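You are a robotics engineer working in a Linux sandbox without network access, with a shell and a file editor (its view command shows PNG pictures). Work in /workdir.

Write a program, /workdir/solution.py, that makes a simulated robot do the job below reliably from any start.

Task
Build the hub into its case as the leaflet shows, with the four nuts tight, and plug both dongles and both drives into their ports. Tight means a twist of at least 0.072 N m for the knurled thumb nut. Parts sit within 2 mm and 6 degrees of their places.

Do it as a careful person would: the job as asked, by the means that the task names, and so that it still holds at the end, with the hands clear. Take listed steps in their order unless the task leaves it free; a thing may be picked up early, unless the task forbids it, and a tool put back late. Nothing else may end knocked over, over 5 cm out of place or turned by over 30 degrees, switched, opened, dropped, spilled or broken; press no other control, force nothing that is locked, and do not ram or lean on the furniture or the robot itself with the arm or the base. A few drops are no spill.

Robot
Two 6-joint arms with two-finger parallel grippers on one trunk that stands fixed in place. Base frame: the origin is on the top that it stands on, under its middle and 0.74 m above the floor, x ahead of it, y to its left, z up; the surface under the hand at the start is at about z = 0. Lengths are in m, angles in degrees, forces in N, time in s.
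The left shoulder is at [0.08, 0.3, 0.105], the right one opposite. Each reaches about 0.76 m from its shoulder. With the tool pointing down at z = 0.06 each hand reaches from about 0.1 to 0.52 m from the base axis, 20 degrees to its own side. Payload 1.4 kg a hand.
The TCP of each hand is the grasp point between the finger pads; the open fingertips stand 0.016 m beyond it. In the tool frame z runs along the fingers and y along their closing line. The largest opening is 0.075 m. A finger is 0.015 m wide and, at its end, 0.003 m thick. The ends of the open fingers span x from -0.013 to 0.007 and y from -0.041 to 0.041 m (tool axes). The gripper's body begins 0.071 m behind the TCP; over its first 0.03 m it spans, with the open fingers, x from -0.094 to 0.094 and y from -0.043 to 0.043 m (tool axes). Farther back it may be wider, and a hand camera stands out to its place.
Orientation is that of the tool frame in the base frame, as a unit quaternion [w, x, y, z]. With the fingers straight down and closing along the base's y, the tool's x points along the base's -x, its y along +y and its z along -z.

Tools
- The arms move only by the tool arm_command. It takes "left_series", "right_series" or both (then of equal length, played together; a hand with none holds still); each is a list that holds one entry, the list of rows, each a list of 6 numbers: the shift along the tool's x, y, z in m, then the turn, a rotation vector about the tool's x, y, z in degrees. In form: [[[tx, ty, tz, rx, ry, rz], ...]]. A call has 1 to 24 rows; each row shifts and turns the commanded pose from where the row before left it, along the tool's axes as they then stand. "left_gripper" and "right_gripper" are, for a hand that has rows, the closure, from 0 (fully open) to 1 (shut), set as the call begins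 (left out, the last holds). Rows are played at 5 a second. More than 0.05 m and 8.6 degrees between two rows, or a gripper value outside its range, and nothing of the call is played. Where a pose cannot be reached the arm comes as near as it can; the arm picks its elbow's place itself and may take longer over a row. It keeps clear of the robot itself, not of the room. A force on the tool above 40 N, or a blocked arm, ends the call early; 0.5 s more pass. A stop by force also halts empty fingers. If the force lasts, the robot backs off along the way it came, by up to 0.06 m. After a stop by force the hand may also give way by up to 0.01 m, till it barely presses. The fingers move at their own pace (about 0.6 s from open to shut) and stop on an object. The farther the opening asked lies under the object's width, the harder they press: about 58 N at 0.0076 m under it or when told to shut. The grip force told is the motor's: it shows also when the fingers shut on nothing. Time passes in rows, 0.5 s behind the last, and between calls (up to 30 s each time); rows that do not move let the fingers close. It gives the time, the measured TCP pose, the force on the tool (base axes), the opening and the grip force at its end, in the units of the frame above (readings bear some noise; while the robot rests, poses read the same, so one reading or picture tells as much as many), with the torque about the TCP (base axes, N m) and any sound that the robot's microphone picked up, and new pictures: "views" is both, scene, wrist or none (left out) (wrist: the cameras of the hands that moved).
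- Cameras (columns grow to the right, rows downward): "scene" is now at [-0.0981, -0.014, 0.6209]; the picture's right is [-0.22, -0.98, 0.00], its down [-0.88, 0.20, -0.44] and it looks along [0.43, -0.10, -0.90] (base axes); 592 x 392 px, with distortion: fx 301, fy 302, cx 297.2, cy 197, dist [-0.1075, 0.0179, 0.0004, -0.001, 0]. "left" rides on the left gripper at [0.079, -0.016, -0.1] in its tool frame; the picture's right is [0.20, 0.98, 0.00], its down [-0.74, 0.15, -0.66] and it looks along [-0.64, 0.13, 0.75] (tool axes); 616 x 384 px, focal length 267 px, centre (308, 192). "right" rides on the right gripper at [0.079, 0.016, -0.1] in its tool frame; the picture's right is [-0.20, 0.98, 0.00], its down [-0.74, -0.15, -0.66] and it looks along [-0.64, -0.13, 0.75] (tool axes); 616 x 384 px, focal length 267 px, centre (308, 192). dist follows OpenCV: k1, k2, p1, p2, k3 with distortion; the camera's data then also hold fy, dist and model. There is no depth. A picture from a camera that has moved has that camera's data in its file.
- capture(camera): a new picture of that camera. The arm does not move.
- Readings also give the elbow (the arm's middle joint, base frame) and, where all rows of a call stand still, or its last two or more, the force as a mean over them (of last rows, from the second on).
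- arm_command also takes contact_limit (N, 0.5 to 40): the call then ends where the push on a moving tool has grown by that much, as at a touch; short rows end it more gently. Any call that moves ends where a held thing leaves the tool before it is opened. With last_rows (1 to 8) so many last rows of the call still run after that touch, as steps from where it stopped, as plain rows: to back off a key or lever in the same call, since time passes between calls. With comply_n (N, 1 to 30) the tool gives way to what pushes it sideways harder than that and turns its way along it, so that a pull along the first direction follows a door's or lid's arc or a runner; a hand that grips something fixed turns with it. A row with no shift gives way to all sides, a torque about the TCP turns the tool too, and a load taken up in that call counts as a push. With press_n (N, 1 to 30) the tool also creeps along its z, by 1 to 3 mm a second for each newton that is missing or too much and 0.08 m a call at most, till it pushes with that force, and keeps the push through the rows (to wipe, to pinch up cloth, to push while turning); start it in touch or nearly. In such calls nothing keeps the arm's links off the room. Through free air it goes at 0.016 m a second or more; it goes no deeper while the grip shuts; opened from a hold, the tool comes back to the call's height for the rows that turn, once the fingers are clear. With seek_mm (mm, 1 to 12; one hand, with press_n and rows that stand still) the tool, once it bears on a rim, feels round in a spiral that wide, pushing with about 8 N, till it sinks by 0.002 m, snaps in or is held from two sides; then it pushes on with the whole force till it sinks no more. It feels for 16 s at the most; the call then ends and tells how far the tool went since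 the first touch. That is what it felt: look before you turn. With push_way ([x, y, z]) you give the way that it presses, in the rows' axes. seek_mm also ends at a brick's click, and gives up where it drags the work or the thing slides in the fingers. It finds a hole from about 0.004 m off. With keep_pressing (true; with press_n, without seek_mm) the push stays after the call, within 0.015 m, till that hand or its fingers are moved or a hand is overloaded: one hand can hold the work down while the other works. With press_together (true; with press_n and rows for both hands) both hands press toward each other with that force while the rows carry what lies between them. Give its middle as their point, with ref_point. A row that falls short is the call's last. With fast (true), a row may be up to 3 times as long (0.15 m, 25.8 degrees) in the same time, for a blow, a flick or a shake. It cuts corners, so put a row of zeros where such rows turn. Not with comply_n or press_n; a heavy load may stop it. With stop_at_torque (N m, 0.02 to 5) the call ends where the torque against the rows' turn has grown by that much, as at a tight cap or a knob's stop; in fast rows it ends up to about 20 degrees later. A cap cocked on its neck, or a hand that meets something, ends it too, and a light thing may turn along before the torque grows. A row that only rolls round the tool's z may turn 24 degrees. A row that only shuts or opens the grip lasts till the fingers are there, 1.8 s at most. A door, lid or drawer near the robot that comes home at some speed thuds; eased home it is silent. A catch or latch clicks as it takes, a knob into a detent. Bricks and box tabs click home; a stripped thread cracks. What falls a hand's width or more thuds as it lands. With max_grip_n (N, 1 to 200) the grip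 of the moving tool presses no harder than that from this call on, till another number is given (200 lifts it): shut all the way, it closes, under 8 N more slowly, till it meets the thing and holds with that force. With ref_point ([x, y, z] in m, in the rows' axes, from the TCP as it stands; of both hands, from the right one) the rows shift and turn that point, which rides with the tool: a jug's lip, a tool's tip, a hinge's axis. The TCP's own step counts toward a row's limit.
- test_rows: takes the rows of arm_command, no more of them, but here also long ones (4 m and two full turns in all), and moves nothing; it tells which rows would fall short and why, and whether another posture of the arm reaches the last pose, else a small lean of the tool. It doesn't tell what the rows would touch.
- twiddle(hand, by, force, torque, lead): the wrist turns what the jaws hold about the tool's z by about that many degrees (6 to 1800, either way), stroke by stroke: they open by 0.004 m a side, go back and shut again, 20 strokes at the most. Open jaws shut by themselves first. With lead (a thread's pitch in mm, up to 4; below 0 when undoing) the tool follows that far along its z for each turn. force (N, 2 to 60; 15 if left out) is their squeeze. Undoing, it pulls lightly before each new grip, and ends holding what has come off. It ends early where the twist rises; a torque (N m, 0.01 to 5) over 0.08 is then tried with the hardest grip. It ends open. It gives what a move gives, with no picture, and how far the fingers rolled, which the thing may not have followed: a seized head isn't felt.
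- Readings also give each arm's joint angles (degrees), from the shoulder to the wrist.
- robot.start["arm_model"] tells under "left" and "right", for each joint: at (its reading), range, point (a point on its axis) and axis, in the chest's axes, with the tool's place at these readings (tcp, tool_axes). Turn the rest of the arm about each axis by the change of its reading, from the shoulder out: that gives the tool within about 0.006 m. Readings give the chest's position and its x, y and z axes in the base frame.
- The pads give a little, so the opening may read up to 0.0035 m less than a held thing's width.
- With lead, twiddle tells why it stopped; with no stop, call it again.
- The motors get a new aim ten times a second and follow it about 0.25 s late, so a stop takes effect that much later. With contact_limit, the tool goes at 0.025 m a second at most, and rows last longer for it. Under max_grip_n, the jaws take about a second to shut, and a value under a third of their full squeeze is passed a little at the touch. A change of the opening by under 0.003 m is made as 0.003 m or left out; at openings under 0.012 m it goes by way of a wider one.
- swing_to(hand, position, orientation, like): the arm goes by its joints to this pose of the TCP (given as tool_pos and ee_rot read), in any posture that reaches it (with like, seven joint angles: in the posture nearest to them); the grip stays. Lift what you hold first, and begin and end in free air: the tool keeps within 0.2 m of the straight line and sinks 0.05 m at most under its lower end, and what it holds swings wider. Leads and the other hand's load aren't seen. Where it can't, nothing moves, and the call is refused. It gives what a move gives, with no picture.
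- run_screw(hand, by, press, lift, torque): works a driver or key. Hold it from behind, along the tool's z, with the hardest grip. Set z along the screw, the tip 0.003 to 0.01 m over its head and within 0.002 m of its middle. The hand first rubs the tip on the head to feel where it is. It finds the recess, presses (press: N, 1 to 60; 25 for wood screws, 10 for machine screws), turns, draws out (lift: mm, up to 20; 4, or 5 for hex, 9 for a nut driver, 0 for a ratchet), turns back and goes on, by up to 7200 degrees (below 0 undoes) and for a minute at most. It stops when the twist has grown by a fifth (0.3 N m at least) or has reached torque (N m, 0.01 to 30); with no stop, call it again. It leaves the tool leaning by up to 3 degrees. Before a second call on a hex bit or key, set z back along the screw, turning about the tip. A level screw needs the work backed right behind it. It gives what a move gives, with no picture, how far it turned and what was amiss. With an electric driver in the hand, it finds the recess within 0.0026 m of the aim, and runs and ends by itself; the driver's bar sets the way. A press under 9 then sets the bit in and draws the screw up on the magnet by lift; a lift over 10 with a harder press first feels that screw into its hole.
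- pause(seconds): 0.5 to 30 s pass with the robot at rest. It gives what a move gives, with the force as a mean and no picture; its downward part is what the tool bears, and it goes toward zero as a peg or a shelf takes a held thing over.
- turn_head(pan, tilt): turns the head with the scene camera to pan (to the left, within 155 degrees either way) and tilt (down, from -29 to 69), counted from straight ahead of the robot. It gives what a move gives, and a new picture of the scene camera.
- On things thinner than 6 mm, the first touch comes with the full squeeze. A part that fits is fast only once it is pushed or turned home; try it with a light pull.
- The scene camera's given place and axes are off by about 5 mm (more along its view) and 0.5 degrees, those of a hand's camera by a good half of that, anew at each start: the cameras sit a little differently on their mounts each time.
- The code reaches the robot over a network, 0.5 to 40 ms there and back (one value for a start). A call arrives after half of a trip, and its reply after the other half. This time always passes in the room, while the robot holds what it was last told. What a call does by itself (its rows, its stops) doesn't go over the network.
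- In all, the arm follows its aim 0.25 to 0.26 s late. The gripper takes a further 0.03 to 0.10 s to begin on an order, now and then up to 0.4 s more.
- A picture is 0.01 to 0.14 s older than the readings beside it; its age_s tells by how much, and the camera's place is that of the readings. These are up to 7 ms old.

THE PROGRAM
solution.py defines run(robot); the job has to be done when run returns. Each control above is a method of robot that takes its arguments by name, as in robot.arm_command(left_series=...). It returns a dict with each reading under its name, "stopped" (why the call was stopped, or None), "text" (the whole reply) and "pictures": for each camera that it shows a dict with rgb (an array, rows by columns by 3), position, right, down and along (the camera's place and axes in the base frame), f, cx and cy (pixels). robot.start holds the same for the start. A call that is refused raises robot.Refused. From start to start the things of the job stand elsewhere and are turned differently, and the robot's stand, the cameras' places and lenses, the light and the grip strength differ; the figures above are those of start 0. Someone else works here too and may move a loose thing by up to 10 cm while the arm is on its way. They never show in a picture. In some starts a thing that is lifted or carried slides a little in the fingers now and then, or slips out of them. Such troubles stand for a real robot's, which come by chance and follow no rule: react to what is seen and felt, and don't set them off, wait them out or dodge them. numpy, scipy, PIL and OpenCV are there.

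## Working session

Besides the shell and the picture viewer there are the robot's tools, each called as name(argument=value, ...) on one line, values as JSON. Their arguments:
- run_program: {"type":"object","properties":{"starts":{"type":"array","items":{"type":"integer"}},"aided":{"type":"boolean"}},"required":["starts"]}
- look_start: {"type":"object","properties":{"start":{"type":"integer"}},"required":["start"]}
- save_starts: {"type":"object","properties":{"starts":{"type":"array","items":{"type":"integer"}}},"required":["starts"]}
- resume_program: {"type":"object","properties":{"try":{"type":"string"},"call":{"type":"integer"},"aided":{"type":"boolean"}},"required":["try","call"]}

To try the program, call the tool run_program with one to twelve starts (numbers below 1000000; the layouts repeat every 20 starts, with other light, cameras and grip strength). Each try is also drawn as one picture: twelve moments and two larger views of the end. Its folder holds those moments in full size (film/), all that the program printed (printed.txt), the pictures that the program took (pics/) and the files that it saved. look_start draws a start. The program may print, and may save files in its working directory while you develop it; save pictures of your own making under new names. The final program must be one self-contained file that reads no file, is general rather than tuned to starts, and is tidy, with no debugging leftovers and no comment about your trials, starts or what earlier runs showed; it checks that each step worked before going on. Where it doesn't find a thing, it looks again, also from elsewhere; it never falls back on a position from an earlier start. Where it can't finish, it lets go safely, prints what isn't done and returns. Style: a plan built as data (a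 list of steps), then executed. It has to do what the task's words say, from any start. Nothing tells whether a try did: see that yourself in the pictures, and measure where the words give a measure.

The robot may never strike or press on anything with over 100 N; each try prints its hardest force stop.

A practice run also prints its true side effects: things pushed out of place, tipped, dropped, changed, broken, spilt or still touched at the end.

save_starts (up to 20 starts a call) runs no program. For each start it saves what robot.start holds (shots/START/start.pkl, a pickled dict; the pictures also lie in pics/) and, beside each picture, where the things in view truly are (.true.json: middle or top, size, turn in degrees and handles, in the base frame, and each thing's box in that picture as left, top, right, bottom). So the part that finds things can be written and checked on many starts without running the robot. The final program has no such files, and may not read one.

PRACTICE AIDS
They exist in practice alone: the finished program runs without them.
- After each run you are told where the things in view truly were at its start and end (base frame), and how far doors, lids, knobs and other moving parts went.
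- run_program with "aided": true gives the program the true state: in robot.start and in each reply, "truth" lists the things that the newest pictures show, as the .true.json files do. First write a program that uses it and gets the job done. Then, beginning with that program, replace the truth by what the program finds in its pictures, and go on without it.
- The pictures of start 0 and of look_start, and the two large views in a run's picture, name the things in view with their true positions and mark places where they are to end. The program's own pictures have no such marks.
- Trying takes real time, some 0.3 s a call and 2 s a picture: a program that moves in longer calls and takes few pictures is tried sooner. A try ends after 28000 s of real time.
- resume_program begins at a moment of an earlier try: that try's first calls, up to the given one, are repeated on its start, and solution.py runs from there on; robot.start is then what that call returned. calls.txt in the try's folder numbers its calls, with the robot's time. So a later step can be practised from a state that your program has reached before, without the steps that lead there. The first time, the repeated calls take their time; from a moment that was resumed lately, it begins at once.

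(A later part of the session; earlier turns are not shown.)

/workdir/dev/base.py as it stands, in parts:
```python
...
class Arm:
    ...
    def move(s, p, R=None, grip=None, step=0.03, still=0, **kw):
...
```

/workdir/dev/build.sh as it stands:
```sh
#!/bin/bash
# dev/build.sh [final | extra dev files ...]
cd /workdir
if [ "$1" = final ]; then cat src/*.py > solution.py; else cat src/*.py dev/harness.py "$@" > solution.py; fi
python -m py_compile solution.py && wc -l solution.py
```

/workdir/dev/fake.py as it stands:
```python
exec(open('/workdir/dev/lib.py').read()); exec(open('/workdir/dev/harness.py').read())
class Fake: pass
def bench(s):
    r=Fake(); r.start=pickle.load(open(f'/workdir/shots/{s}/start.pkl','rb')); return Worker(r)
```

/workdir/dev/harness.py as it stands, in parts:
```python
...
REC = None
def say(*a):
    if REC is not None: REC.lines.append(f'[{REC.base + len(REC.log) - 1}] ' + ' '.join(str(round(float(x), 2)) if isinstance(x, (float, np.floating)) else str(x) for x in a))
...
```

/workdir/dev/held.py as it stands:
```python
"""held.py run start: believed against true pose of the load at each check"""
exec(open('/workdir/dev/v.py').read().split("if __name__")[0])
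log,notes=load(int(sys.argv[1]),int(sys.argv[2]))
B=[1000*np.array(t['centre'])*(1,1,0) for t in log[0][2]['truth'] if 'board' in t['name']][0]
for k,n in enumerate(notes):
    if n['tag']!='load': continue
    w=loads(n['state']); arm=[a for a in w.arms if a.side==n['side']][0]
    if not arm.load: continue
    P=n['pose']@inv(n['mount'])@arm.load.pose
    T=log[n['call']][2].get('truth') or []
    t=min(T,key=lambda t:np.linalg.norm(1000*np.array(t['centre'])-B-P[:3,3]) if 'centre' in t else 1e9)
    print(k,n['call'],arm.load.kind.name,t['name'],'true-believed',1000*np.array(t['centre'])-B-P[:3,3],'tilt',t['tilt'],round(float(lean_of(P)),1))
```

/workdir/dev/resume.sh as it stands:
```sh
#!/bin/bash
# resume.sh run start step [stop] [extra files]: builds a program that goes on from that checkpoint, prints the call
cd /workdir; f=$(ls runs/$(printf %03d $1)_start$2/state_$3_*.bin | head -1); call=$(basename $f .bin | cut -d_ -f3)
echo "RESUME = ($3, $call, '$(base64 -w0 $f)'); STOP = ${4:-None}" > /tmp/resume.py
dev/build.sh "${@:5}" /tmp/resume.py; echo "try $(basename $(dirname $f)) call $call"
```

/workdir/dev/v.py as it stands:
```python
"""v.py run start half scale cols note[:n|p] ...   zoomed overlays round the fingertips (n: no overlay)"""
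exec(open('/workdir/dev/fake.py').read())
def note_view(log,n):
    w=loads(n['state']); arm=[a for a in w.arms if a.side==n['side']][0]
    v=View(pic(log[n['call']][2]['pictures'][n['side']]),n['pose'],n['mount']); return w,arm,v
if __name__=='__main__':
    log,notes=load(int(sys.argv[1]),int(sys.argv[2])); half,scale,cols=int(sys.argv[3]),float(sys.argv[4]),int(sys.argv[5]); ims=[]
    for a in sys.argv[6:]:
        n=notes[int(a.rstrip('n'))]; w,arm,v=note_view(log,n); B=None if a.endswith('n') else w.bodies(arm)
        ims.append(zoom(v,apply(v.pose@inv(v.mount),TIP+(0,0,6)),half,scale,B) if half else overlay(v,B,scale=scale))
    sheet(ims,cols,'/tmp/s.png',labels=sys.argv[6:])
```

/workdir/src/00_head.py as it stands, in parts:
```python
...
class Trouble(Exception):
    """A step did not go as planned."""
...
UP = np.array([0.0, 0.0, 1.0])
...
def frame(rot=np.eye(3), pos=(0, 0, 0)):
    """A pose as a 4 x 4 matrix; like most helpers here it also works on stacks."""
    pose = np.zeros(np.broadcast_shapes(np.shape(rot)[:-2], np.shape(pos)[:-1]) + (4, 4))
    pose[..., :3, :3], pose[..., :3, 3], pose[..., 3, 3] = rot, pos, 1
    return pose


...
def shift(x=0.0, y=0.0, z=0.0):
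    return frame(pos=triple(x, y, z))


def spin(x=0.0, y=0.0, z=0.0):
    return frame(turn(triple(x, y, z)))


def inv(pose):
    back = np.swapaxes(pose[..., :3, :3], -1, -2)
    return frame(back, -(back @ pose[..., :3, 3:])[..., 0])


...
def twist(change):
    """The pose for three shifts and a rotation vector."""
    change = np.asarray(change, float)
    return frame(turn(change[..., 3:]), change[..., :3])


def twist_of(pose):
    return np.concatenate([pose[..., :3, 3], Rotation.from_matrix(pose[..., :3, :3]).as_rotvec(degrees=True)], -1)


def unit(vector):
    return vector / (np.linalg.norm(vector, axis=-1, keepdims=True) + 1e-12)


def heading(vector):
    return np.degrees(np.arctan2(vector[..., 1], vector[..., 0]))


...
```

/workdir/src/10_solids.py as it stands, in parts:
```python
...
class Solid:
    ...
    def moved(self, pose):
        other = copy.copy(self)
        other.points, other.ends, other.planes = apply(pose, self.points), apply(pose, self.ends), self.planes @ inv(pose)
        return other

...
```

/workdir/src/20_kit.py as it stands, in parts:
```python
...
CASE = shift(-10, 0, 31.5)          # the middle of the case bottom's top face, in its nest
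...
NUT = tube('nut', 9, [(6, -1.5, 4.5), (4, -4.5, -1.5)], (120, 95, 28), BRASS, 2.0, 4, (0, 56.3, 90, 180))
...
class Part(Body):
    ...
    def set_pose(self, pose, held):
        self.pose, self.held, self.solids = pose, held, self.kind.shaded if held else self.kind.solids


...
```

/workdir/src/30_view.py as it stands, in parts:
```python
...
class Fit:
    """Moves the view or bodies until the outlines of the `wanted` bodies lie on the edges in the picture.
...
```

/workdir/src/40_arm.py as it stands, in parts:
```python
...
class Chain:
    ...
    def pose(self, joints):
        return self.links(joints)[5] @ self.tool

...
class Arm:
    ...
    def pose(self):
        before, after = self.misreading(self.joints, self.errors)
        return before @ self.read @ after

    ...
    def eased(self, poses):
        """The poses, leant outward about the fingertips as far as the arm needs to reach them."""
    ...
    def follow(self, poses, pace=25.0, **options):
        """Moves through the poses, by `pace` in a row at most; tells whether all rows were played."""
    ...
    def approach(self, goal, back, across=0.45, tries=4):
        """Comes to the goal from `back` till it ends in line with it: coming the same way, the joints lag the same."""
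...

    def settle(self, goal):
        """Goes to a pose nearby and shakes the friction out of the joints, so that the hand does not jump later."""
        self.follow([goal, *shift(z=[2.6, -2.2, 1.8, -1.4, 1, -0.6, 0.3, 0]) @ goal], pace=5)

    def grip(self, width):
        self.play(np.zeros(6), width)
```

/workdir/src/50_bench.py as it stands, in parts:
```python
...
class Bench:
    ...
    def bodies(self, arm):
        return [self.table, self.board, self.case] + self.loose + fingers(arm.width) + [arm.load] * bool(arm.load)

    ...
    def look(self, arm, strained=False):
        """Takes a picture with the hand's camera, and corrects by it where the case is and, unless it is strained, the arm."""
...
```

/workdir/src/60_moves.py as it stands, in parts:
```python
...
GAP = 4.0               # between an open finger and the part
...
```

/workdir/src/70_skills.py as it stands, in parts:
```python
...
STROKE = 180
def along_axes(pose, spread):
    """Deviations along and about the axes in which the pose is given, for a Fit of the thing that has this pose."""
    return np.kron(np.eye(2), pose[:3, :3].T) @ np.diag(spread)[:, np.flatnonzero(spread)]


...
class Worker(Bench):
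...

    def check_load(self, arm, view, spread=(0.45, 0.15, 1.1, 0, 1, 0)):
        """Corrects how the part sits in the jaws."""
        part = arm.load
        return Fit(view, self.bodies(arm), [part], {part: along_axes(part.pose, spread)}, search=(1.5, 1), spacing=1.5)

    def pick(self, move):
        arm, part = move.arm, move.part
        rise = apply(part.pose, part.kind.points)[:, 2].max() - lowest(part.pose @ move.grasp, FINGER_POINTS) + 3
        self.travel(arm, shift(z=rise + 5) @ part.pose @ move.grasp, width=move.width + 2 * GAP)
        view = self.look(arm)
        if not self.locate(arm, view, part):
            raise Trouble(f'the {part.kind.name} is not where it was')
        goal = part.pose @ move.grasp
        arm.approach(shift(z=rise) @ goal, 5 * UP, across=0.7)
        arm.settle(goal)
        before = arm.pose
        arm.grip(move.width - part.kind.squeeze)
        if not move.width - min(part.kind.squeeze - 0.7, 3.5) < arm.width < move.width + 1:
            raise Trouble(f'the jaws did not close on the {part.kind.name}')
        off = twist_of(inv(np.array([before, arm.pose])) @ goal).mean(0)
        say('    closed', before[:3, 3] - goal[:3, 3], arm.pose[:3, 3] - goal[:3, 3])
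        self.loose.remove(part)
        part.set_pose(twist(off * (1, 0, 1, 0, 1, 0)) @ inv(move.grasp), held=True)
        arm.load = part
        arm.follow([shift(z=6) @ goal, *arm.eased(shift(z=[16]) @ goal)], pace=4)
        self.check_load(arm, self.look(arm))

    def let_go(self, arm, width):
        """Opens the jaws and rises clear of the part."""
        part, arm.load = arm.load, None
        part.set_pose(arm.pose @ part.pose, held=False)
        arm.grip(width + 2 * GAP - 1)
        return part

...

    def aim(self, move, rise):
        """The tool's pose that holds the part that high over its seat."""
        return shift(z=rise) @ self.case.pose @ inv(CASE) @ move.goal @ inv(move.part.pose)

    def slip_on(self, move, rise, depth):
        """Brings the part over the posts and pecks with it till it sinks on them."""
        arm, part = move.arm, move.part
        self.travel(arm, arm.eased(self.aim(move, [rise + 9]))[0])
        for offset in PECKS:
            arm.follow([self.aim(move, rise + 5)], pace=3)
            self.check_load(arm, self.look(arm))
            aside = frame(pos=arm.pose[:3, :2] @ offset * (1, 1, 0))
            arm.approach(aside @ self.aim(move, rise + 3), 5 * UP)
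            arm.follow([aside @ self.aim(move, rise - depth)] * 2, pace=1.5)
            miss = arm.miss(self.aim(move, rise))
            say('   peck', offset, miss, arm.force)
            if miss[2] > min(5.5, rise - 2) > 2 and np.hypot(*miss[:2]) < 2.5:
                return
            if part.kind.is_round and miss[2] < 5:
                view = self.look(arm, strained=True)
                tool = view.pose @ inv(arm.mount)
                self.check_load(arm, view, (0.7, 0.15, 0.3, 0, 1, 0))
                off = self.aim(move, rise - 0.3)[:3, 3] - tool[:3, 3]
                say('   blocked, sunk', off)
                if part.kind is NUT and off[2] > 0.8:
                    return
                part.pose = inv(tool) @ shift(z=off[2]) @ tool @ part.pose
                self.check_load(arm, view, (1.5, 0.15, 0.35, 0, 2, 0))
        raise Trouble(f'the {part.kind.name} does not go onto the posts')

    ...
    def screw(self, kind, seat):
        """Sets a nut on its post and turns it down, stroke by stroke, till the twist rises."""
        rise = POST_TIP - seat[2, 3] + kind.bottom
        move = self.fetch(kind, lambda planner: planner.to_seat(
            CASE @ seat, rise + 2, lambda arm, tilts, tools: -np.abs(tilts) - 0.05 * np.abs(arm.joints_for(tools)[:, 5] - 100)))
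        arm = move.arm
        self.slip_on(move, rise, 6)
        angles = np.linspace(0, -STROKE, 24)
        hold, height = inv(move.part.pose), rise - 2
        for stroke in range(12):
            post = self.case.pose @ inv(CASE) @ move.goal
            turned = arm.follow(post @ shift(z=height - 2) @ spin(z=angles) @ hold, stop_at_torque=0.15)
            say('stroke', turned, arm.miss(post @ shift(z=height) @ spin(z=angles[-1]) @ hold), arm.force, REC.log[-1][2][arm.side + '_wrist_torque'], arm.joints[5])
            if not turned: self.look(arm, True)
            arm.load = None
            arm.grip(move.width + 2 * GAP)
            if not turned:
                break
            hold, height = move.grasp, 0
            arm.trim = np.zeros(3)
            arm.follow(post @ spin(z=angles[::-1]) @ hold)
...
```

```bash
cd /workdir && python - <<'EOF'
import re
s=open('src/70_skills.py').read()
old=s[s.index("        arm.settle(goal)\n        before = arm.pose"):s.index("    def let_go")]
new='''        arm.settle(goal)
        arm.grip(move.width - part.kind.squeeze)
        if not move.width - min(part.kind.squeeze - 0.7, 3.5) < arm.width < move.width + 1:
            raise Trouble(f'the jaws did not close on the {part.kind.name}')
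        # Pressed on its support, the part is at a known height, and so one picture tells how it sits in the jaws.
        arm.follow([shift(z=-3) @ goal] * 2, pace=2)
        self.loose.remove(part)
        part.set_pose(inv(move.grasp), held=True)
        arm.load = part
        view = self.look(arm, strained=True)
        part.pose = twist(twist_of(arm.mount @ inv(view.pose) @ goal) * (1, 0, 1, 0, 1, 0)) @ inv(move.grasp)
        self.check_load(arm, view, level=view.pose @ inv(arm.mount))
        arm.follow([shift(z=6) @ goal, *arm.eased(shift(z=[16]) @ goal)], pace=4)

'''
s=s.replace(old,new)
old=s[s.index("    def check_load"):s.index("    def pick")]
new='''    def check_load(self, arm, view, level=None):
        """Corrects how the part sits in the jaws. With the tool's pose as `level`, the part is known to be at the right height."""
        part = arm.load
        spread = np.diag([0.4, 0.15, 0.4, 0, 1, 0])
        if level is not None:
            spread[:3, 0], spread[:3, 2] = 1.2 * unit(np.cross((0, 1, 0), level[2, :3])), 0.2 * level[2, :3]
        return Fit(view, self.bodies(arm), [part], {part: along_axes(part.pose, spread)}, search=(1.5, 1), spacing=1.5)

'''
s=s.replace(old,new)
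s=s.replace("""    return np.kron(np.eye(2), pose[:3, :3].T) @ np.diag(spread)[:, np.flatnonzero(spread)]""",
"""    spread = spread if np.ndim(spread) == 2 else np.diag(spread)
    return np.kron(np.eye(2), pose[:3, :3].T) @ spread[:, spread.any(0)]""")
s=s.replace("self.check_load(arm, view, (0.7, 0.15, 0.3, 0, 1, 0))\n","self.check_load(arm, view)\n")
s=s.replace("self.check_load(arm, view, (1.5, 0.15, 0.35, 0, 2, 0))","self.check_load(arm, view, level=tool)")
s=s.replace("if part.kind is NUT and off[2] > 0.8:","if part.kind is NUT and off[2] > 0.5:")
open('src/70_skills.py','w').write(s)
EOF
dev/resume.sh 14 7 10 12 dev/x_truthfind.py
```

```text
1368 solution.py
try 014_start7 call 317
```

resume_program(try="014_start7", call=317, aided=true)

```text
start 7: the program ran to its end; ended at 693 s after 85 calls; force stops 0; side effects: hc nut3 is still touched; picture: runs/018_start7/film.png
truly, at the start (base frame, m): soldered hub middle [0.371, 0.13, 0.028], turned -90.0 degrees; case cover middle [0.371, -0.14, 0.026], turned -90.0 degrees; knurled thumb nut middle [0.451, 0.207, 0.015], turned -100.0 degrees; short dongle middle [0.449, 0.105, 0.023], turned -90.0 degrees; long drive middle [0.437, -0.16, 0.023], turned -90.0 degrees; short dongle middle [0.449, -0.115, 0.023], turned -90.0 degrees; long drive middle [0.437, 0.15, 0.023], turned -90.0 degrees; yellow towel middle [0.361, 0.381, 0.022], its own corners [[0.413, 0.492, 0.007], [0.317, 0.48, 0.001], [0.3, 0.423, 0.009], [0.439, 0.289, 0.001]], 20% lying open; teal t-shirt middle [0.318, -0.579, 0.046], its own corners (two of the hem, then the upper outer ends) [[0.219, -0.536, 0.002], [0.251, -0.555, 0.001], [0.221, -0.619, 0.03], [0.221, -0.604, 0.004]], the middle of its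 top edge [0.376, -0.6, 0.078], 12% lying open; case bottom middle [0.361, -0.005, 0.043], turned -90.0 degrees; case kit board middle [0.371, -0.005, 0.015], turned -90.0 degrees; hub case leaflet middle [0.643, -0.021, 0.133], turned -89.0 degrees
truly, at the end (base frame, m): soldered hub middle [0.361, -0.005, 0.043], turned -89.0 degrees; case cover middle [0.361, -0.005, 0.055], turned -89.0 degrees; long spacer middle [0.385, -0.028, 0.047], turned 21.0 degrees; short spacer middle [0.338, -0.029, 0.036], turned -134.0 degrees; short spacer middle [0.385, -0.028, 0.036], turned -138.0 degrees; long spacer middle [0.338, -0.029, 0.047], turned -80.0 degrees; knurled thumb nut middle [0.436, 0.042, 0.014], turned -130.0 degrees; knurled thumb nut middle [0.406, 0.003, 0.014], turned -61.0 degrees; knurled thumb nut middle [0.338, -0.029, 0.063], turned -10.0 degrees; short dongle middle [0.449, 0.105, 0.022], turned -90.0 degrees; long drive middle [0.437, -0.16, 0.022], turned -90.0 degrees; short dongle middle [0.449, -0.115, 0.022], turned -90.0 degrees; long drive middle [0.437, 0.15, 0.022], turned -90.0 degrees; case bottom middle [0.361, -0.005, 0.043], turned -89.0 degrees; case kit board middle [0.371, -0.005, 0.015], turned -90.0 degrees; teal t-shirt middle [0.318, -0.579, 0.046], its own corners (two of the hem, then the upper outer ends) [[0.219, -0.536, 0.002], [0.251, -0.555, 0.001], [0.221, -0.619, 0.03], [0.221, -0.604, 0.004]], the middle of its top edge [0.376, -0.6, 0.078], 12% lying open
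[402] ENDED the nut does not go onto the posts
[402] cpu 6.73
```

```bash
cd /workdir && grep -v "look\|approached" runs/018_start7/log.txt | cut -c1-160 | head -24; python dev/held.py 18 7 | head -8; python dev/v.py 18 7 40 4 4 1 3 5 7 1n 3n 5n 7n
```

```text
[317] CHECKPOINT 10
[317] STEP 10 screw nut [-23.4 -23.4  29.1]
[317]   pick nut left [ 80.   212.    14.75] lean 0.0 yaw,tilt [-15.   0.] -> [-33.4 -23.4  60.6] [60.  0.] merit -6.73
[320]     locate nut note 1 True share 0.89 n 50 [ 79.7  211.75  14.75] [-0.3  -0.25  0.    0.    0.    0.  ]
[324]     grip 8 10.9 25.5
[326]     load note 3 share 0.62 n 50 [-1.38 -0.02 11.45] [ 0.17 -0.07  0.01 -0.02 -0.09  0.  ]
[330]     load note 5 share 0.53 n 50 [-1.29 -0.04 11.43] [-0.08  0.01  0.01 -0.04 -0.13  0.  ]
[335]    peck [0. 0.] [0.36 0.44 1.  ] [ 1.72 -2.39  4.1 ]
[336]     load note 7 share 0.68 n 53 [-1.22 -0.01 11.35] [-0.07  0.04  0.08 -0.02 -0.09  0.  ]
[336]    blocked, sunk [0.39 1.03 0.34]
[336]     load note 8 share 0.7 n 51 [-0.96 -0.03 11.  ] [-0.26  0.05  0.02 -0.01 -0.04 -0.  ]
[338]     load note 10 share 0.65 n 51 [-0.95 -0.06 10.96] [-0.02 -0.02  0.04  0.03  0.11  0.  ]
[342]    peck [0. 0.] [0.21 1.19 0.44] [ 2.83 -3.58  2.9 ]
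[343]     load note 12 share 0.62 n 50 [-0.86 -0.07 10.94] [-0.09  0.01  0.02 -0.01 -0.06 -0.  ]
[343]    blocked, sunk [ 0.58  1.23 -0.2 ]
[343]     load note 13 share 0.64 n 50 [-0.96 -0.05 11.1 ] [ 0.1  -0.    0.03 -0.01 -0.05 -0.  ]
[345]     load note 15 share 0.66 n 50 [-0.95 -0.06 11.03] [-0.01 -0.01  0.07  0.01  0.04  0.  ]
[350]    peck [0. 0.] [-0.    1.34  0.4 ] [ 3.73 -4.07  3.9 ]
[351]     load note 17 share 0.64 n 50 [-0.87 -0.08 11.01] [-0.09  0.    0.02 -0.01 -0.03  0.  ]
[351]    blocked, sunk [ 0.49  1.21 -0.11]
[351]     load note 18 share 0.65 n 51 [-0.91 -0.09 11.09] [ 0.04 -0.02  0.03 -0.02 -0.09 -0.  ]
[353]     load note 20 share 0.64 n 50 [-0.91 -0.11 11.01] [-0.   -0.03  0.09 -0.01 -0.03 -0.  ]
[355]    peck [0.9 0. ] [0.54 1.46 0.6 ] [ 5.13 -4.66  3.7 ]
[356]     load note 22 share 0.66 n 50 [-0.84 -0.13 10.97] [-0.07  0.    0.04  0.    0.01  0.  ]
3 9 nut knurled thumb nut true-believed [ 0.17  0.47 -0.76] tilt 0 0.1
5 13 nut knurled thumb nut true-believed [ 0.42  1.01 -0.97] tilt 0 0.3
7 19 nut knurled thumb nut true-believed [ 0.69  1.04 -0.91] tilt 0 0.2
8 19 nut knurled thumb nut true-believed [ 0.81  1.27 -1.27] tilt 0 0.2
10 21 nut knurled thumb nut true-believed [ 0.96  0.68 -0.94] tilt 0 0.2
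12 26 nut knurled thumb nut true-believed [ 0.86  1.17 -1.44] tilt 0 0.8
13 26 nut knurled thumb nut true-believed [ 0.83  1.07 -1.27] tilt 0 0.8
15 28 nut knurled thumb nut true-believed [ 0.4   0.58 -0.68] tilt 1 0.5
```

View /tmp/s.png

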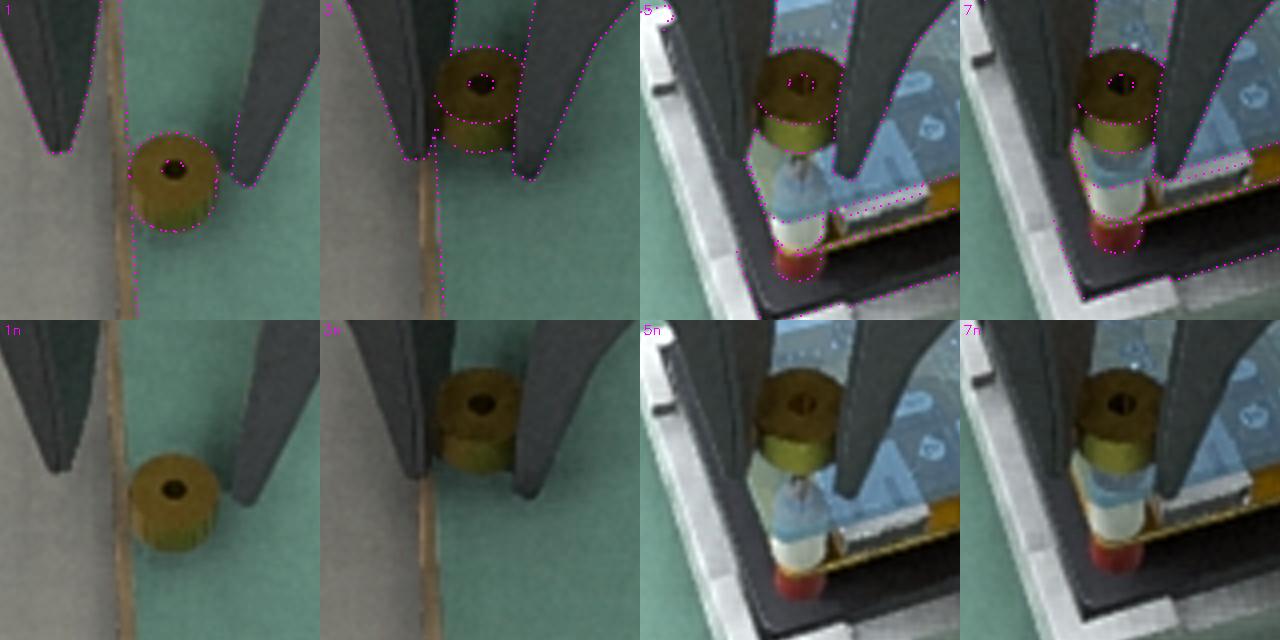

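```bash
cd /workdir && python - <<'EOF'
s=open('src/70_skills.py').read()
old=s[s.index("                off = self.aim(move, rise - 0.3)[:3, 3] - tool[:3, 3]"):s.index("                part.pose = inv(tool) @ shift(z=off[2])")]
new='''                off = self.aim(move, rise - 0.3)[:3, 3] - tool[:3, 3]
                ray = unit((tool @ part.pose - view.pose)[:3, 3])
                say('   blocked, sunk', off, np.cross(ray, off - 1.5 * UP))
                if part.kind is NUT and np.linalg.norm(np.cross(ray, off - 1.5 * UP)) < 0.55:
                    part.pose = inv(tool) @ frame(pos=off - 1.5 * UP) @ tool @ part.pose
                    return
'''
s=s.replace(old,new)
s=s.replace("""REC.log[-1][2][arm.side + '_wrist_torque'], arm.joints[5])""","""REC.log[-1][2][arm.side + '_wrist_torque'], arm.joints[5], twist_of(inv(arm.read) @ arm.command)[5])""")
open('src/70_skills.py','w').write(s)
EOF
dev/resume.sh 14 7 10 12 dev/x_truthfind.py
```

```text
1370 solution.py
try 014_start7 call 317
```

resume_program(try="014_start7", call=317, aided=true)

```text
start 7: the program ran to its end; ended at 918 s after 178 calls; force stops 0; side effects: hc nut1 is still touched; picture: runs/019_start7/film.png
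truly, at the start (base frame, m): soldered hub middle [0.371, 0.13, 0.028], turned -90.0 degrees; case cover middle [0.371, -0.14, 0.026], turned -90.0 degrees; knurled thumb nut middle [0.451, 0.207, 0.015], turned -100.0 degrees; short dongle middle [0.449, 0.105, 0.023], turned -90.0 degrees; long drive middle [0.437, -0.16, 0.023], turned -90.0 degrees; short dongle middle [0.449, -0.115, 0.023], turned -90.0 degrees; long drive middle [0.437, 0.15, 0.023], turned -90.0 degrees; yellow towel middle [0.361, 0.381, 0.022], its own corners [[0.413, 0.492, 0.007], [0.317, 0.48, 0.001], [0.3, 0.423, 0.009], [0.439, 0.289, 0.001]], 20% lying open; teal t-shirt middle [0.318, -0.579, 0.046], its own corners (two of the hem, then the upper outer ends) [[0.219, -0.536, 0.002], [0.251, -0.555, 0.001], [0.221, -0.619, 0.03], [0.221, -0.604, 0.004]], the middle of its top edge [0.376, -0.6, 0.078], 12% lying open; case bottom middle [0.361, -0.005, 0.043], turned -90.0 degrees; case kit board middle [0.371, -0.005, 0.015], turned -90.0 degrees; hub case leaflet middle [0.643, -0.021, 0.133], turned -89.0 degrees
truly, at the end (base frame, m): soldered hub middle [0.358, -0.004, 0.048], turned -89.0 degrees; case cover middle [0.359, -0.004, 0.059], turned -89.0 degrees; long spacer middle [0.383, -0.027, 0.05], turned 22.0 degrees; short spacer middle [0.336, -0.028, 0.04], turned -134.0 degrees; long spacer middle [0.381, 0.02, 0.052], turned -111.0 degrees; long spacer middle [0.334, 0.018, 0.053], turned 6.0 degrees; long spacer middle [0.336, -0.029, 0.051], turned -73.0 degrees; knurled thumb nut middle [0.335, 0.018, 0.069], turned -96.0 degrees; knurled thumb nut middle [0.406, 0.003, 0.015], turned -61.0 degrees; knurled thumb nut middle [0.336, -0.029, 0.065], turned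 -75.0 degrees; short dongle middle [0.449, 0.105, 0.023], turned -90.0 degrees; long drive middle [0.437, -0.16, 0.023], turned -90.0 degrees; short dongle middle [0.449, -0.115, 0.023], turned -90.0 degrees; long drive middle [0.437, 0.15, 0.023], turned -90.0 degrees; case bottom middle [0.358, -0.004, 0.047], turned -88.0 degrees; case kit board middle [0.371, -0.005, 0.015], turned -90.0 degrees
[495] ENDED the nut does not go onto the posts
[495] cpu 10.83
```

```bash
cd /workdir && grep -v "look\|approached\|load\|grip [0-9]" runs/019_start7/log.txt | cut -c1-220 | head -60
```

```text
[317] CHECKPOINT 10
[317] STEP 10 screw nut [-23.4 -23.4  29.1]
[317]   pick nut left [ 80.   212.    14.75] lean 0.0 yaw,tilt [-15.   0.] -> [-33.4 -23.4  60.6] [60.  0.] merit -6.73
[320]     locate nut note 1 True share 0.94 n 51 [ 79.6  211.72  14.75] [-0.4  -0.28  0.    0.    0.    0.  ]
[336]    peck [0. 0.] [0.16 0.03 1.27] [ 1.01 -1.29  4.4 ]
[337]    blocked, sunk [0.33 0.79 0.5 ] [ 0.09 -0.06 -0.02]
[338] stroke True [-0.8   0.53  0.27] [ 3.54 -4.87  3.7 ] [-0.1, 0.05, 0.07] -66.23 0.29
[342] regrip [0.63 1.11 1.75] [([0.338, -0.028, 0.063], 172.0, 0)]
[344] stroke True [-0.28 -0.48  1.7 ] [-3.44  5.68  0.2 ] [-0.06, -0.04, 0.12] -65.97 0.38
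[348] regrip [0.78 0.69 1.75] [([0.338, -0.028, 0.063], -6.0, 0)]
[350] stroke True [-1.11 -0.76  1.71] [ 5.75 -6.76  2.9 ] [0.16, 0.08, 0.07] -66.48 0.57
[354] regrip [ 1.1  -0.01  1.53] [([0.337, -0.028, 0.063], 172.0, 0)]
[356] stroke True [-0.88  0.13  1.55] [ 3.44 -6.18  3.3 ] [-0.03, -0.01, 0.05] -66.51 0.51
[360] regrip [0.7  0.21 1.66] [([0.337, -0.028, 0.062], -6.0, 0)]
[362] stroke True [-1.55 -0.6   1.3 ] [  6.37 -10.15   3.9 ] [0.13, 0.04, 0.07] -66.82 0.36
[366] regrip [0.71 0.4  1.52] [([0.337, -0.028, 0.062], 174.0, 0)]
[368] stroke True [-1.11 -0.1   1.31] [ 4.65 -6.37  2.6 ] [0.09, 0.07, 0.05] -66.62 0.51
[372] regrip [0.88 0.65 1.73] [([0.337, -0.028, 0.062], -7.0, 0)]
[374] stroke True [-1.68 -1.45  1.36] [  6.98 -11.05   4.4 ] [0.2, 0.06, 0.07] -66.36 0.53
[378] regrip [0.44 0.84 1.5 ] [([0.337, -0.028, 0.062], 174.0, 0)]
[380] stroke True [-1.35 -0.65  1.73] [ 3.43 -4.78  1.8 ] [-0.04, -0.08, 0.07] -66.04 0.78
[384] regrip [0.61 0.35 1.42] [([0.337, -0.028, 0.061], -8.0, 0)]
[386] stroke True [-1.03 -0.2   1.19] [-0.21  0.7   1.1 ] [-0.08, -0.09, 0.11] -66.8 0.16
[390] regrip [0.45 0.39 1.82] [([0.337, -0.028, 0.061], 173.0, 0)]
[392] stroke True [-1.81 -0.82  1.22] [ 6.06 -7.96  2.9 ] [0.07, -0.04, 0.11] -66.76 0.42
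[396] regrip [ 0.96 -0.02  1.92] [([0.337, -0.028, 0.061], -6.0, 0)]
[398] stroke True [-0.98 -0.88  1.89] [ 0.19  1.4  -1.  ] [-0.05, -0.07, 0.11] -65.87 1.08
[402] regrip [1.17 0.05 1.63] [([0.337, -0.028, 0.061], -76.0, 0)]
[404] stroke True [-1.25 -1.28  1.31] [ 3.62 -3.17  2.6 ] [-0.03, -0.07, 0.15] -65.68 1.34
[408] regrip [1.54 0.54 1.63] [([0.337, -0.028, 0.061], -78.0, 0)]
[411] CHECKPOINT 11
[411] STEP 11 screw nut [-23.4  23.4  29.1]
[411]   pick nut left [65.   47.   14.75] lean 0.0 yaw,tilt [30.  0.] -> [-33.4  23.4  60.6] [60.  0.] merit -6.56
[413]     locate nut note 22 True share 0.76 n 52 [64.77 46.84 14.75] [-0.23 -0.16  0.    0.    0.    0.  ]
[428]    peck [0. 0.] [ 1.41 -0.06 -1.48] [0.5 0.1 4.2]
[429]    blocked, sunk [ 0.9   0.91 -2.46] [-1.42  0.18 -0.28]
[436]    peck [0. 0.] [ 0.84 -0.45  0.85] [ 1.8  -0.59  4.2 ]
[437]    blocked, sunk [-0.88 -0.39 -0.09] [-1.21  1.01  0.43]
[444]    peck [0. 0.] [0.29 0.21 0.67] [ 3.82 -3.37  4.1 ]
[445]    blocked, sunk [-0.79 -0.94  0.11] [-1.54  0.9   0.26]
[452]    peck [0.9 0. ] [1.1  0.77 0.29] [ 3.12 -3.38  3.7 ]
[453]    blocked, sunk [ 0.94 -0.8   0.32] [-1.33 -0.54 -0.69]
[458]    peck [-0.9  0. ] [-1.22 -1.36  0.37] [ 2.21 -1.88  2.3 ]
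[459]    blocked, sunk [-0.55 -0.09 -0.11] [-1.    0.75  0.3 ]
[466]    peck [0.  0.8] [ 0.47 -0.67 -0.28] [ 2.21 -1.08  2.9 ]
[467]    blocked, sunk [-0.03 -0.52 -0.74] [-1.71  0.48 -0.09]
[471]    peck [ 0.  -0.8] [ 0.79 -0.49  0.32] [ 2.01 -1.59  2.6 ]
[472]    blocked, sunk [ 1.78 -0.79 -0.18] [-1.58 -1.03 -1.19]
[479]    peck [1.7 0. ] [1.4  2.16 0.38] [ 2.11 -1.68  1.7 ]
[480]    blocked, sunk [-0.   -0.54 -0.19] [-1.39  0.35 -0.11]
[487]    peck [-1.7  0. ] [-0.44 -2.32  0.32] [ 2.92 -2.48  2.7 ]
[488]    blocked, sunk [ 0.25 -1.01 -0.16] [-1.76  0.11 -0.33]
[494]    peck [0. 0.] [ 0.88 -0.14 -0.17] [ 2.62 -2.78  1.7 ]
[495]    blocked, sunk [ 1.95 -0.91 -0.57] [-1.91 -1.17 -1.29]
[495]   TROUBLE in screw : the nut does not go onto the posts
[495] ENDED the nut does not go onto the posts
[495] cpu 10.83
```

```bash
cd /workdir && python - <<'EOF'
s=open('src/40_arm.py').read()
old=s[s.index("    def settle"):s.index("    def grip")]
new='''    def settle(self, goal, within=0.7):
        """Goes to a pose nearby and shakes the friction out of the joints, so that the hand does not jump later."""
        for _ in range(3):
            self.follow([goal, *shift(z=[2.6, -2.2, 1.8, -1.4, 1, -0.6, 0.3, 0]) @ goal], pace=5)
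            miss = self.miss(goal)
            self.trim = self.trim + 0.8 * miss
            if np.linalg.norm(miss) < within:
                return

'''
s=s.replace(old,new)
open('src/40_arm.py','w').write(s)
s=open('src/70_skills.py').read()
s=s.replace("arm.approach(shift(z=rise) @ goal, 5 * UP, across=0.7)\n        arm.settle(goal)","arm.settle(shift(z=rise) @ goal, within=1.5)\n        arm.settle(goal, within=1.0)")
old=s[s.index("        angles = np.linspace(0, -STROKE, 24)"):]
new='''        hold, height, turned = inv(move.part.pose), 1.0, 0
        for stroke in range(14):
            post = self.case.pose @ inv(CASE) @ move.goal
            angles = np.linspace(0, -STROKE, 25)[1:]
            for some in np.split(angles, 1 if stroke < 9 else 4):
                free = arm.follow(post @ shift(z=height) @ spin(z=some) @ hold)
                say('stroke', stroke, free, arm.miss(post @ shift(z=height) @ spin(z=some[-1]) @ hold), arm.force, REC.log[-1][2][arm.side + '_wrist_torque'], arm.joints[5], twist_of(inv(arm.read) @ arm.command)[5])
            arm.load = None
            arm.grip(move.width + 2 * GAP)
            if stroke == 12:
                break
            hold, height = move.grasp, max(2.2 - 0.25 * stroke, 0.3)
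            arm.follow(post @ shift(z=height + 1) @ spin(z=np.linspace(-STROKE, 0, 24)) @ hold)
            self.look(arm)
            goal = self.case.pose @ inv(CASE) @ move.goal @ shift(z=height) @ hold
            arm.settle(goal, within=1.2)
            say('regrip', arm.miss(goal), arm.trim, [(t['centre'], t['yaw'], t['tilt']) for e in REC.log[-4:] for t in e[2].get('truth') or [] if ('nut' in t['name'] and np.linalg.norm(1000 * np.array(t['centre']) - arm.read[:3, 3]) < 30) or 'bottom' in t['name']])
            arm.grip(move.width - kind.squeeze if stroke < 8 else 0)
        arm.follow(arm.eased(shift(z=[6, 16]) @ arm.pose), pace=6)
        self.case.solids = self.case.solids + [solid.moved(seat) for solid in kind.solids]
        self.look(arm)
'''
s=s.replace(old,new)
open('src/70_skills.py','w').write(s)
EOF
dev/resume.sh 14 7 10 12 dev/x_truthfind.py
```

```text
1372 solution.py
try 014_start7 call 317
```

resume_program(try="014_start7", call=317, aided=true)

```text
start 7: the program ran to its end; ended at 1047 s after 221 calls; force stops 0; side effects: none; picture: runs/020_start7/film.png
truly, at the start (base frame, m): soldered hub middle [0.371, 0.13, 0.028], turned -90.0 degrees; case cover middle [0.371, -0.14, 0.026], turned -90.0 degrees; knurled thumb nut middle [0.451, 0.207, 0.015], turned -100.0 degrees; short dongle middle [0.449, 0.105, 0.023], turned -90.0 degrees; long drive middle [0.437, -0.16, 0.023], turned -90.0 degrees; short dongle middle [0.449, -0.115, 0.023], turned -90.0 degrees; long drive middle [0.437, 0.15, 0.023], turned -90.0 degrees; yellow towel middle [0.361, 0.381, 0.022], its own corners [[0.413, 0.492, 0.007], [0.317, 0.48, 0.001], [0.3, 0.423, 0.009], [0.439, 0.289, 0.001]], 20% lying open; teal t-shirt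 middle [0.318, -0.579, 0.046], its own corners (two of the hem, then the upper outer ends) [[0.219, -0.536, 0.002], [0.251, -0.555, 0.001], [0.221, -0.619, 0.03], [0.221, -0.604, 0.004]], the middle of its top edge [0.376, -0.6, 0.078], 12% lying open; case bottom middle [0.361, -0.005, 0.043], turned -90.0 degrees; case kit board middle [0.371, -0.005, 0.015], turned -90.0 degrees; hub case leaflet middle [0.643, -0.021, 0.133], turned -89.0 degrees
truly, at the end (base frame, m): soldered hub middle [0.361, -0.005, 0.044], turned -91.0 degrees; case cover middle [0.361, -0.005, 0.055], turned -91.0 degrees; short spacer middle [0.384, 0.018, 0.036], turned -51.0 degrees; long spacer middle [0.384, -0.029, 0.047], turned 19.0 degrees; long spacer middle [0.385, 0.018, 0.047], turned -113.0 degrees; long spacer middle [0.338, 0.019, 0.047], turned 3.0 degrees; short spacer middle [0.338, 0.019, 0.036], turned -27.0 degrees; knurled thumb nut middle [0.379, 0.038, 0.015], turned 64.0 degrees; knurled thumb nut middle [0.338, 0.019, 0.061], turned 127.0 degrees; knurled thumb nut middle [0.406, 0.003, 0.015], turned -61.0 degrees; short dongle middle [0.449, 0.105, 0.023], turned -90.0 degrees; long drive middle [0.437, -0.16, 0.023], turned -90.0 degrees; short dongle middle [0.449, -0.115, 0.023], turned -90.0 degrees; long drive middle [0.437, 0.15, 0.023], turned -90.0 degrees; case bottom middle [0.361, -0.005, 0.043], turned -91.0 degrees; case kit board middle [0.371, -0.005, 0.015], turned -90.0 degrees
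[538] CHECKPOINT 12
[538] cpu 9.08
```

```bash
cd /workdir && grep -v "look\|approached\|load\|grip [1-9]" runs/020_start7/log.txt | cut -c1-150 | grep -v "stroke [1-7] " | head -100
```

```text
[317] CHECKPOINT 10
[317] STEP 10 screw nut [-23.4 -23.4  29.1]
[317]   pick nut left [ 80.   212.    14.75] lean 0.0 yaw,tilt [-15.   0.] -> [-33.4 -23.4  60.6] [60.  0.] merit -6.73
[320]     locate nut note 1 True share 0.93 n 51 [ 79.62 211.66  14.75] [-0.38 -0.34  0.    0.    0.    0.  ]
[333]    peck [0. 0.] [0.36 0.37 1.43] [ 2.21 -1.88  3.8 ]
[334]    blocked, sunk [0.43 0.67 0.54] [ 0.01 -0.14 -0.1 ]
[335] stroke 0 True [-0.04  0.62 -0.94] [  7.88 -10.94   5.3 ] [0.12, 0.19, 0.03] -66.04 0.39
[340] regrip [0.74 0.45 0.37] [0.79 0.29 0.47] [([0.338, -0.028, 0.063], 160.0, 0), ([0.338, -0.028, 0.063], 160.0, 0), ([0.338, -0.028, 0.063], 160.0
[346] regrip [ 0.05 -0.01 -0.15] [0.83 0.28 0.35] [([0.338, -0.028, 0.063], -9.0, 0), ([0.338, -0.028, 0.063], -9.0, 0), ([0.338, -0.028, 0.063], -9.0
[353] regrip [-0.53 -0.95 -0.3 ] [ 0.12 -1.34  1.21] [([0.338, -0.028, 0.063], 173.0, 0), ([0.338, -0.028, 0.063], 173.0, 0), ([0.338, -0.028, 0.063],
[360] regrip [ 0.16  0.25 -0.29] [ 1.07 -0.09  1.79] [([0.337, -0.028, 0.062], -7.0, 0), ([0.337, -0.028, 0.062], -7.0, 0), ([0.337, -0.028, 0.062], -
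[366] regrip [-0.46  0.08 -0.4 ] [ 0.71 -0.02  1.47] [([0.337, -0.028, 0.062], 174.0, 0), ([0.337, -0.028, 0.062], 174.0, 0), ([0.337, -0.028, 0.062],
[372] regrip [ 0.16  0.01 -0.32] [ 0.84 -0.02  1.22] [([0.338, -0.028, 0.062], -6.0, 0), ([0.338, -0.028, 0.062], -6.0, 0), ([0.338, -0.028, 0.062], -
[378] regrip [-0.14  0.71  0.39] [0.73 0.55 1.53] [([0.338, -0.028, 0.062], 174.0, 0), ([0.338, -0.028, 0.062], 174.0, 0), ([0.338, -0.028, 0.062], 17
[384] regrip [ 0.02 -0.22 -0.14] [0.74 0.38 1.42] [([0.338, -0.028, 0.061], -6.0, 0), ([0.338, -0.028, 0.061], -6.0, 0), ([0.338, -0.028, 0.061], -6.0
[386] stroke 8 True [-1.74 -0.73 -0.58] [ 5.06 -8.66  3.9 ] [0.05, -0.01, 0.1] -66.89 0.26
[391] regrip [-0.16 -0.79  0.21] [ 0.64 -0.24  2.6 ] [([0.337, -0.028, 0.061], 174.0, 0), ([0.337, -0.028, 0.061], 174.0, 0), ([0.337, -0.028, 0.061],
[392]     grip 0 10.1 57.1
[393] stroke 9 True [-0.79 -0.75 -0.62] [-4.33  4.67  0.5 ] [-0.03, 0.04, 0.1] 58.02 0.62
[394] stroke 9 True [-0.65 -0.46 -0.39] [-10.08  11.13   0.1 ] [-0.02, -0.04, 0.09] 16.04 0.44
[395] stroke 9 True [-0.82 -0.17 -0.09] [-5.96  8.26 -0.4 ] [-0.04, -0.11, 0.09] -24.59 0.56
[396] stroke 9 True [-0.85  0.47 -0.35] [  7.07 -10.15   2.7 ] [-0.02, 0.02, 0.09] -66.44 0.61
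[400] regrip [-0.01  0.4  -0.32] [0.64 0.08 2.34] [([0.337, -0.028, 0.061], -6.0, 0), ([0.337, -0.028, 0.061], -6.0, 0), ([0.337, -0.028, 0.061], -6.0
[401]     grip 0 10.1 57.2
[402] stroke 10 True [-1.39 -1.59 -1.42] [ 3.74 -5.67  0.3 ] [0.1, 0.02, 0.15] 58.38 0.98
[403] stroke 10 True [ 0.22 -0.72 -1.47] [ 8.66 -8.94  1.7 ] [0.01, 0.02, 0.16] 17.13 1.64
[404] stroke 10 True [-0.44 -1.7  -0.78] [-4.03  4.27 -0.6 ] [-0.05, -0.15, 0.32] -22.86 2.68
[405] stroke 10 True [-2.07 -2.5  -0.89] [ 0.82 -2.09  0.  ] [-0.04, -0.16, 0.12] -66.64 0.77
[409] regrip [ 0.4   0.29 -0.01] [0.96 0.31 2.34] [([0.337, -0.028, 0.061], -148.0, 0), ([0.337, -0.028, 0.061], -148.0, 0), ([0.337, -0.028, 0.061], 
[410]     grip 0 10.1 56.9
[411] stroke 11 True [-2.68 -1.33  0.25] [-4.44  5.17 -0.5 ] [0.03, 0.02, 0.1] 58.35 1.06
[412] stroke 11 True [-2.28  0.8  -0.18] [-4.65  6.37  0.  ] [-0.05, 0.01, 0.1] 16.3 0.76
[413] stroke 11 True [-0.85 -0.2  -0.33] [-8.98 11.04 -0.4 ] [-0.01, -0.14, 0.14] -24.4 1.09
[414] stroke 11 True [-1.06 -1.35  0.12] [-0.92  2.09 -1.2 ] [-0.01, -0.12, 0.19] -66.48 0.97
[419] regrip [-0.71 -0.01 -0.7 ] [0.65 0.08 0.83] [([0.337, -0.028, 0.061], -154.0, 0), ([0.337, -0.028, 0.061], -154.0, 0), ([0.337, -0.028, 0.061], 
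[420]     grip 0 10.4 57.5
[421] stroke 12 True [-2.32 -1.07 -0.57] [-8.86  8.74  0.6 ] [-0.11, -0.02, 0.13] 58.18 1.14
[422] stroke 12 True [-2.56 -0.01 -0.24] [-9.88 10.93 -0.3 ] [0.01, -0.11, 0.19] 16.34 1.21
[423] stroke 12 True [-0.77 -0.26 -0.53] [-2.62  2.88  0.6 ] [0.01, -0.15, 0.16] -24.08 1.61
[424] stroke 12 True [-1.34 -1.54 -0.68] [ 4.03 -4.67  2.  ] [0.0, -0.03, 0.21] -66.21 1.53
[427] CHECKPOINT 11
[427] STEP 11 screw nut [-23.4  23.4  29.1]
[427]   pick nut left [65.   47.   14.75] lean 0.0 yaw,tilt [30.  0.] -> [-33.4  23.4  60.6] [60.  0.] merit -6.56
[430]     locate nut note 22 True share 0.78 n 51 [64.83 46.81 14.75] [-0.17 -0.19  0.    0.    0.    0.  ]
[444]    peck [0. 0.] [0.56 0.89 1.47] [-3.13  3.68  0.8 ]
[445]    blocked, sunk [0.4  0.45 0.74] [-0.04 -0.17 -0.12]
[446] stroke 0 True [ 0.13  0.45 -1.41] [ 4.64 -5.97  1.6 ] [0.02, -0.03, 0.06] -70.28 0.31
[451] regrip [ 0.92  0.38 -0.47] [1.03 0.25 1.24] [([0.338, 0.019, 0.063], 83.0, 0), ([0.338, 0.019, 0.063], 83.0, 0), ([0.338, 0.019, 0.063], 83.0, 0
[457] regrip [-0.32  0.18 -0.36] [0.77 0.39 0.95] [([0.338, 0.019, 0.063], -97.0, 0), ([0.338, 0.019, 0.063], -97.0, 0), ([0.338, 0.019, 0.063], -97.0
[463] regrip [-0.29  0.33  0.25] [0.53 0.66 1.15] [([0.338, 0.019, 0.063], 83.0, 0), ([0.338, 0.019, 0.063], 83.0, 0), ([0.338, 0.019, 0.063], 83.0, 0
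[469] regrip [ 0.05  0.03 -0.13] [0.57 0.68 1.04] [([0.338, 0.019, 0.062], -97.0, 0), ([0.338, 0.019, 0.062], -97.0, 0), ([0.338, 0.019, 0.062], -97.0
[475] regrip [-0.3  -0.56 -0.93] [0.34 0.23 0.3 ] [([0.338, 0.019, 0.062], 83.0, 0), ([0.338, 0.019, 0.062], 83.0, 0), ([0.338, 0.019, 0.062], 83.0, 0
[482] regrip [-0.55  0.3  -0.58] [0.26 0.07 0.67] [([0.338, 0.019, 0.062], -96.0, 0), ([0.338, 0.019, 0.062], -96.0, 0), ([0.338, 0.019, 0.062], -96.0
[489] regrip [-0.32  0.02 -0.68] [0.42 0.24 1.16] [([0.338, 0.019, 0.062], 83.0, 0), ([0.338, 0.019, 0.062], 83.0, 0), ([0.338, 0.019, 0.062], 83.0, 0
[495] regrip [-0.62  0.18  0.04] [-0.08  0.38  1.19] [([0.338, 0.019, 0.061], -96.0, 0), ([0.338, 0.019, 0.061], -96.0, 0), ([0.338, 0.019, 0.061], -9
[497] stroke 8 True [-1.06 -0.49  0.16] [-5.44  5.46 -3.7 ] [0.06, -0.04, 0.06] -70.45 0.48
[501] regrip [ 0.51 -0.51  0.4 ] [ 0.33 -0.03  1.51] [([0.338, 0.019, 0.061], 84.0, 0), ([0.338, 0.019, 0.061], 84.0, 0), ([0.338, 0.019, 0.061], 84.0
[502]     grip 0 10.1 57.3
[503] stroke 9 True [-1.51 -1.6   0.48] [-9.04  6.04  0.1 ] [0.1, -0.05, 0.09] 53.26 0.65
[504] stroke 9 True [ 0.   -0.67  0.31] [-5.43  4.56 -0.4 ] [0.1, -0.06, 0.1] 11.71 0.46
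[505] stroke 9 True [-0.56  0.39  0.22] [-3.32  3.38 -2.3 ] [-0.01, -0.09, 0.09] -28.7 0.57
[506] stroke 9 True [-1.44 -0.65 -0.22] [ 5.66 -8.56  2.5 ] [0.18, -0.05, 0.11] -70.76 0.61
[510] regrip [ 0.34  0.67 -0.1 ] [0.6  0.51 1.43] [([0.338, 0.019, 0.061], -96.0, 0), ([0.338, 0.019, 0.061], -96.0, 0), ([0.338, 0.019, 0.061], -96.0
[511]     grip 0 10.1 57.1
[512] stroke 10 True [-0.28 -0.6  -0.51] [-3.62  2.87  0.4 ] [0.12, 0.08, 0.13] 54.08 1.25
[513] stroke 10 True [ 0.36 -0.84 -0.52] [-8.37  9.64 -0.2 ] [0.02, -0.12, 0.26] 13.22 2.12
[514] stroke 10 True [-0.38 -0.65 -0.78] [ 4.44 -5.87  2.9 ] [0.01, -0.2, 0.46] -27.02 2.61
[515] stroke 10 True [-1.25 -1.88 -0.26] [ 0.5  0.2 -0.9] [-0.08, -0.15, 0.38] -68.79 2.82
[519] regrip [-0.09 -0.23 -0.11] [0.53 0.32 1.34] [([0.338, 0.019, 0.061], 135.0, 0), ([0.338, 0.019, 0.061], 135.0, 0), ([0.338, 0.019, 0.061], 135.0
[520]     grip 0 10.4 56.7
[521] stroke 11 True [-2.52 -0.96 -0.32] [-6.83  3.95 -0.4 ] [0.16, -0.06, 0.37] 54.75 2.49
[522] stroke 11 True [-1.19  0.57 -0.59] [ 4.63 -4.57  1.3 ] [0.13, 0.02, 0.3] 13.63 2.48
[523] stroke 11 True [-0.49  0.1  -0.7 ] [ 2.22 -3.08  2.  ] [-0.02, -0.17, 0.28] -27.14 2.19
[524] stroke 11 True [-0.98 -1.53 -0.32] [-4.23  3.87  0.4 ] [-0.06, -0.15, 0.28] -69.44 1.89
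[530] regrip [-0.2  -0.3  -0.65] [ 0.44 -0.11  0.89] [([0.338, 0.019, 0.061], 131.0, 0), ([0.338, 0.019, 0.061], 131.0, 0), ([0.338, 0.019, 0.061], 13
[531]     grip 0 10.1 56.7
[532] stroke 12 True [-2.25 -1.05 -0.71] [-1.62  2.99 -0.1 ] [0.05, 0.04, 0.25] 54.33 2.0
[533] stroke 12 True [-1.03 -0.1  -0.57] [-8.56  8.64 -0.4 ] [-0.06, -0.2, 0.26] 12.77 1.64
[534] stroke 12 True [-0.49 -0.04 -0.97] [ 4.04 -5.37  3.1 ] [-0.02, -0.1, 0.21] -27.81 1.56
[535] stroke 12 True [-0.77 -0.49 -0.98] [ 6.95 -6.85  3.5 ] [0.08, 0.23, 0.15] -70.18 1.12
[538] CHECKPOINT 12
[538] cpu 9.08
```

```bash
cd /workdir && python - <<'EOF'
s=open('src/70_skills.py').read()
old=s[s.index("        hold, height, turned = inv(move.part.pose), 1.0, 0"):]
new='''        hold, height, angles = inv(move.part.pose), 1.0, np.linspace(0, -STROKE, 25)
        for stroke in range(16):
            before = arm.joints[5]
            free = arm.follow(self.seat_of(move) @ shift(z=height) @ spin(z=angles[1:]) @ hold, stop_at_torque=0.14)
            say('stroke', stroke, free, before - arm.joints[5], arm.force, REC.log[-1][2][arm.side + '_wrist_torque'])
            tight = not free and before - arm.joints[5] < 35 and stroke > 7
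            arm.load = None
            arm.grip(move.width + 2 * GAP)
            if tight:
                break
            hold, height = move.grasp, max(2.2 - 0.25 * stroke, 0.3)
            now = heading((arm.pose @ inv(hold) @ inv(frame(move.goal[:3, :3])))[:3, 0])
            arm.follow(self.seat_of(move) @ shift(z=height + 1) @ spin(z=angles[angles > (now - 90) % 360 - 270][::-1]) @ hold)
            self.look(arm)
            arm.settle(self.seat_of(move) @ shift(z=height) @ hold, within=1.2)
            say('regrip', arm.trim, [(t['centre'], t['yaw'], t['tilt']) for e in REC.log[-4:] for t in e[2].get('truth') or [] if ('nut' in t['name'] and np.linalg.norm(1000 * np.array(t['centre']) - arm.read[:3, 3]) < 30) or 'bottom' in t['name']][:1])
            arm.grip(0)
        arm.follow(arm.eased(shift(z=[6, 16]) @ arm.pose), pace=6)
        self.case.solids = self.case.solids + [solid.moved(seat) for solid in kind.solids]
        self.look(arm)
'''
s=s.replace(old,new)
old=s[s.index("    def aim(self"):s.index("    def slip_on")]
new='''    def seat_of(self, move):
        return self.case.pose @ inv(CASE) @ move.goal

    def aim(self, move, rise):
        """The tool's pose that holds the part that high over its seat."""
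        return shift(z=rise) @ self.seat_of(move) @ inv(move.part.pose)

'''
s=s.replace(old,new)
open('src/70_skills.py','w').write(s)
EOF
dev/resume.sh 14 7 10 14 dev/x_truthfind.py
```

```text
1374 solution.py
try 014_start7 call 317
```

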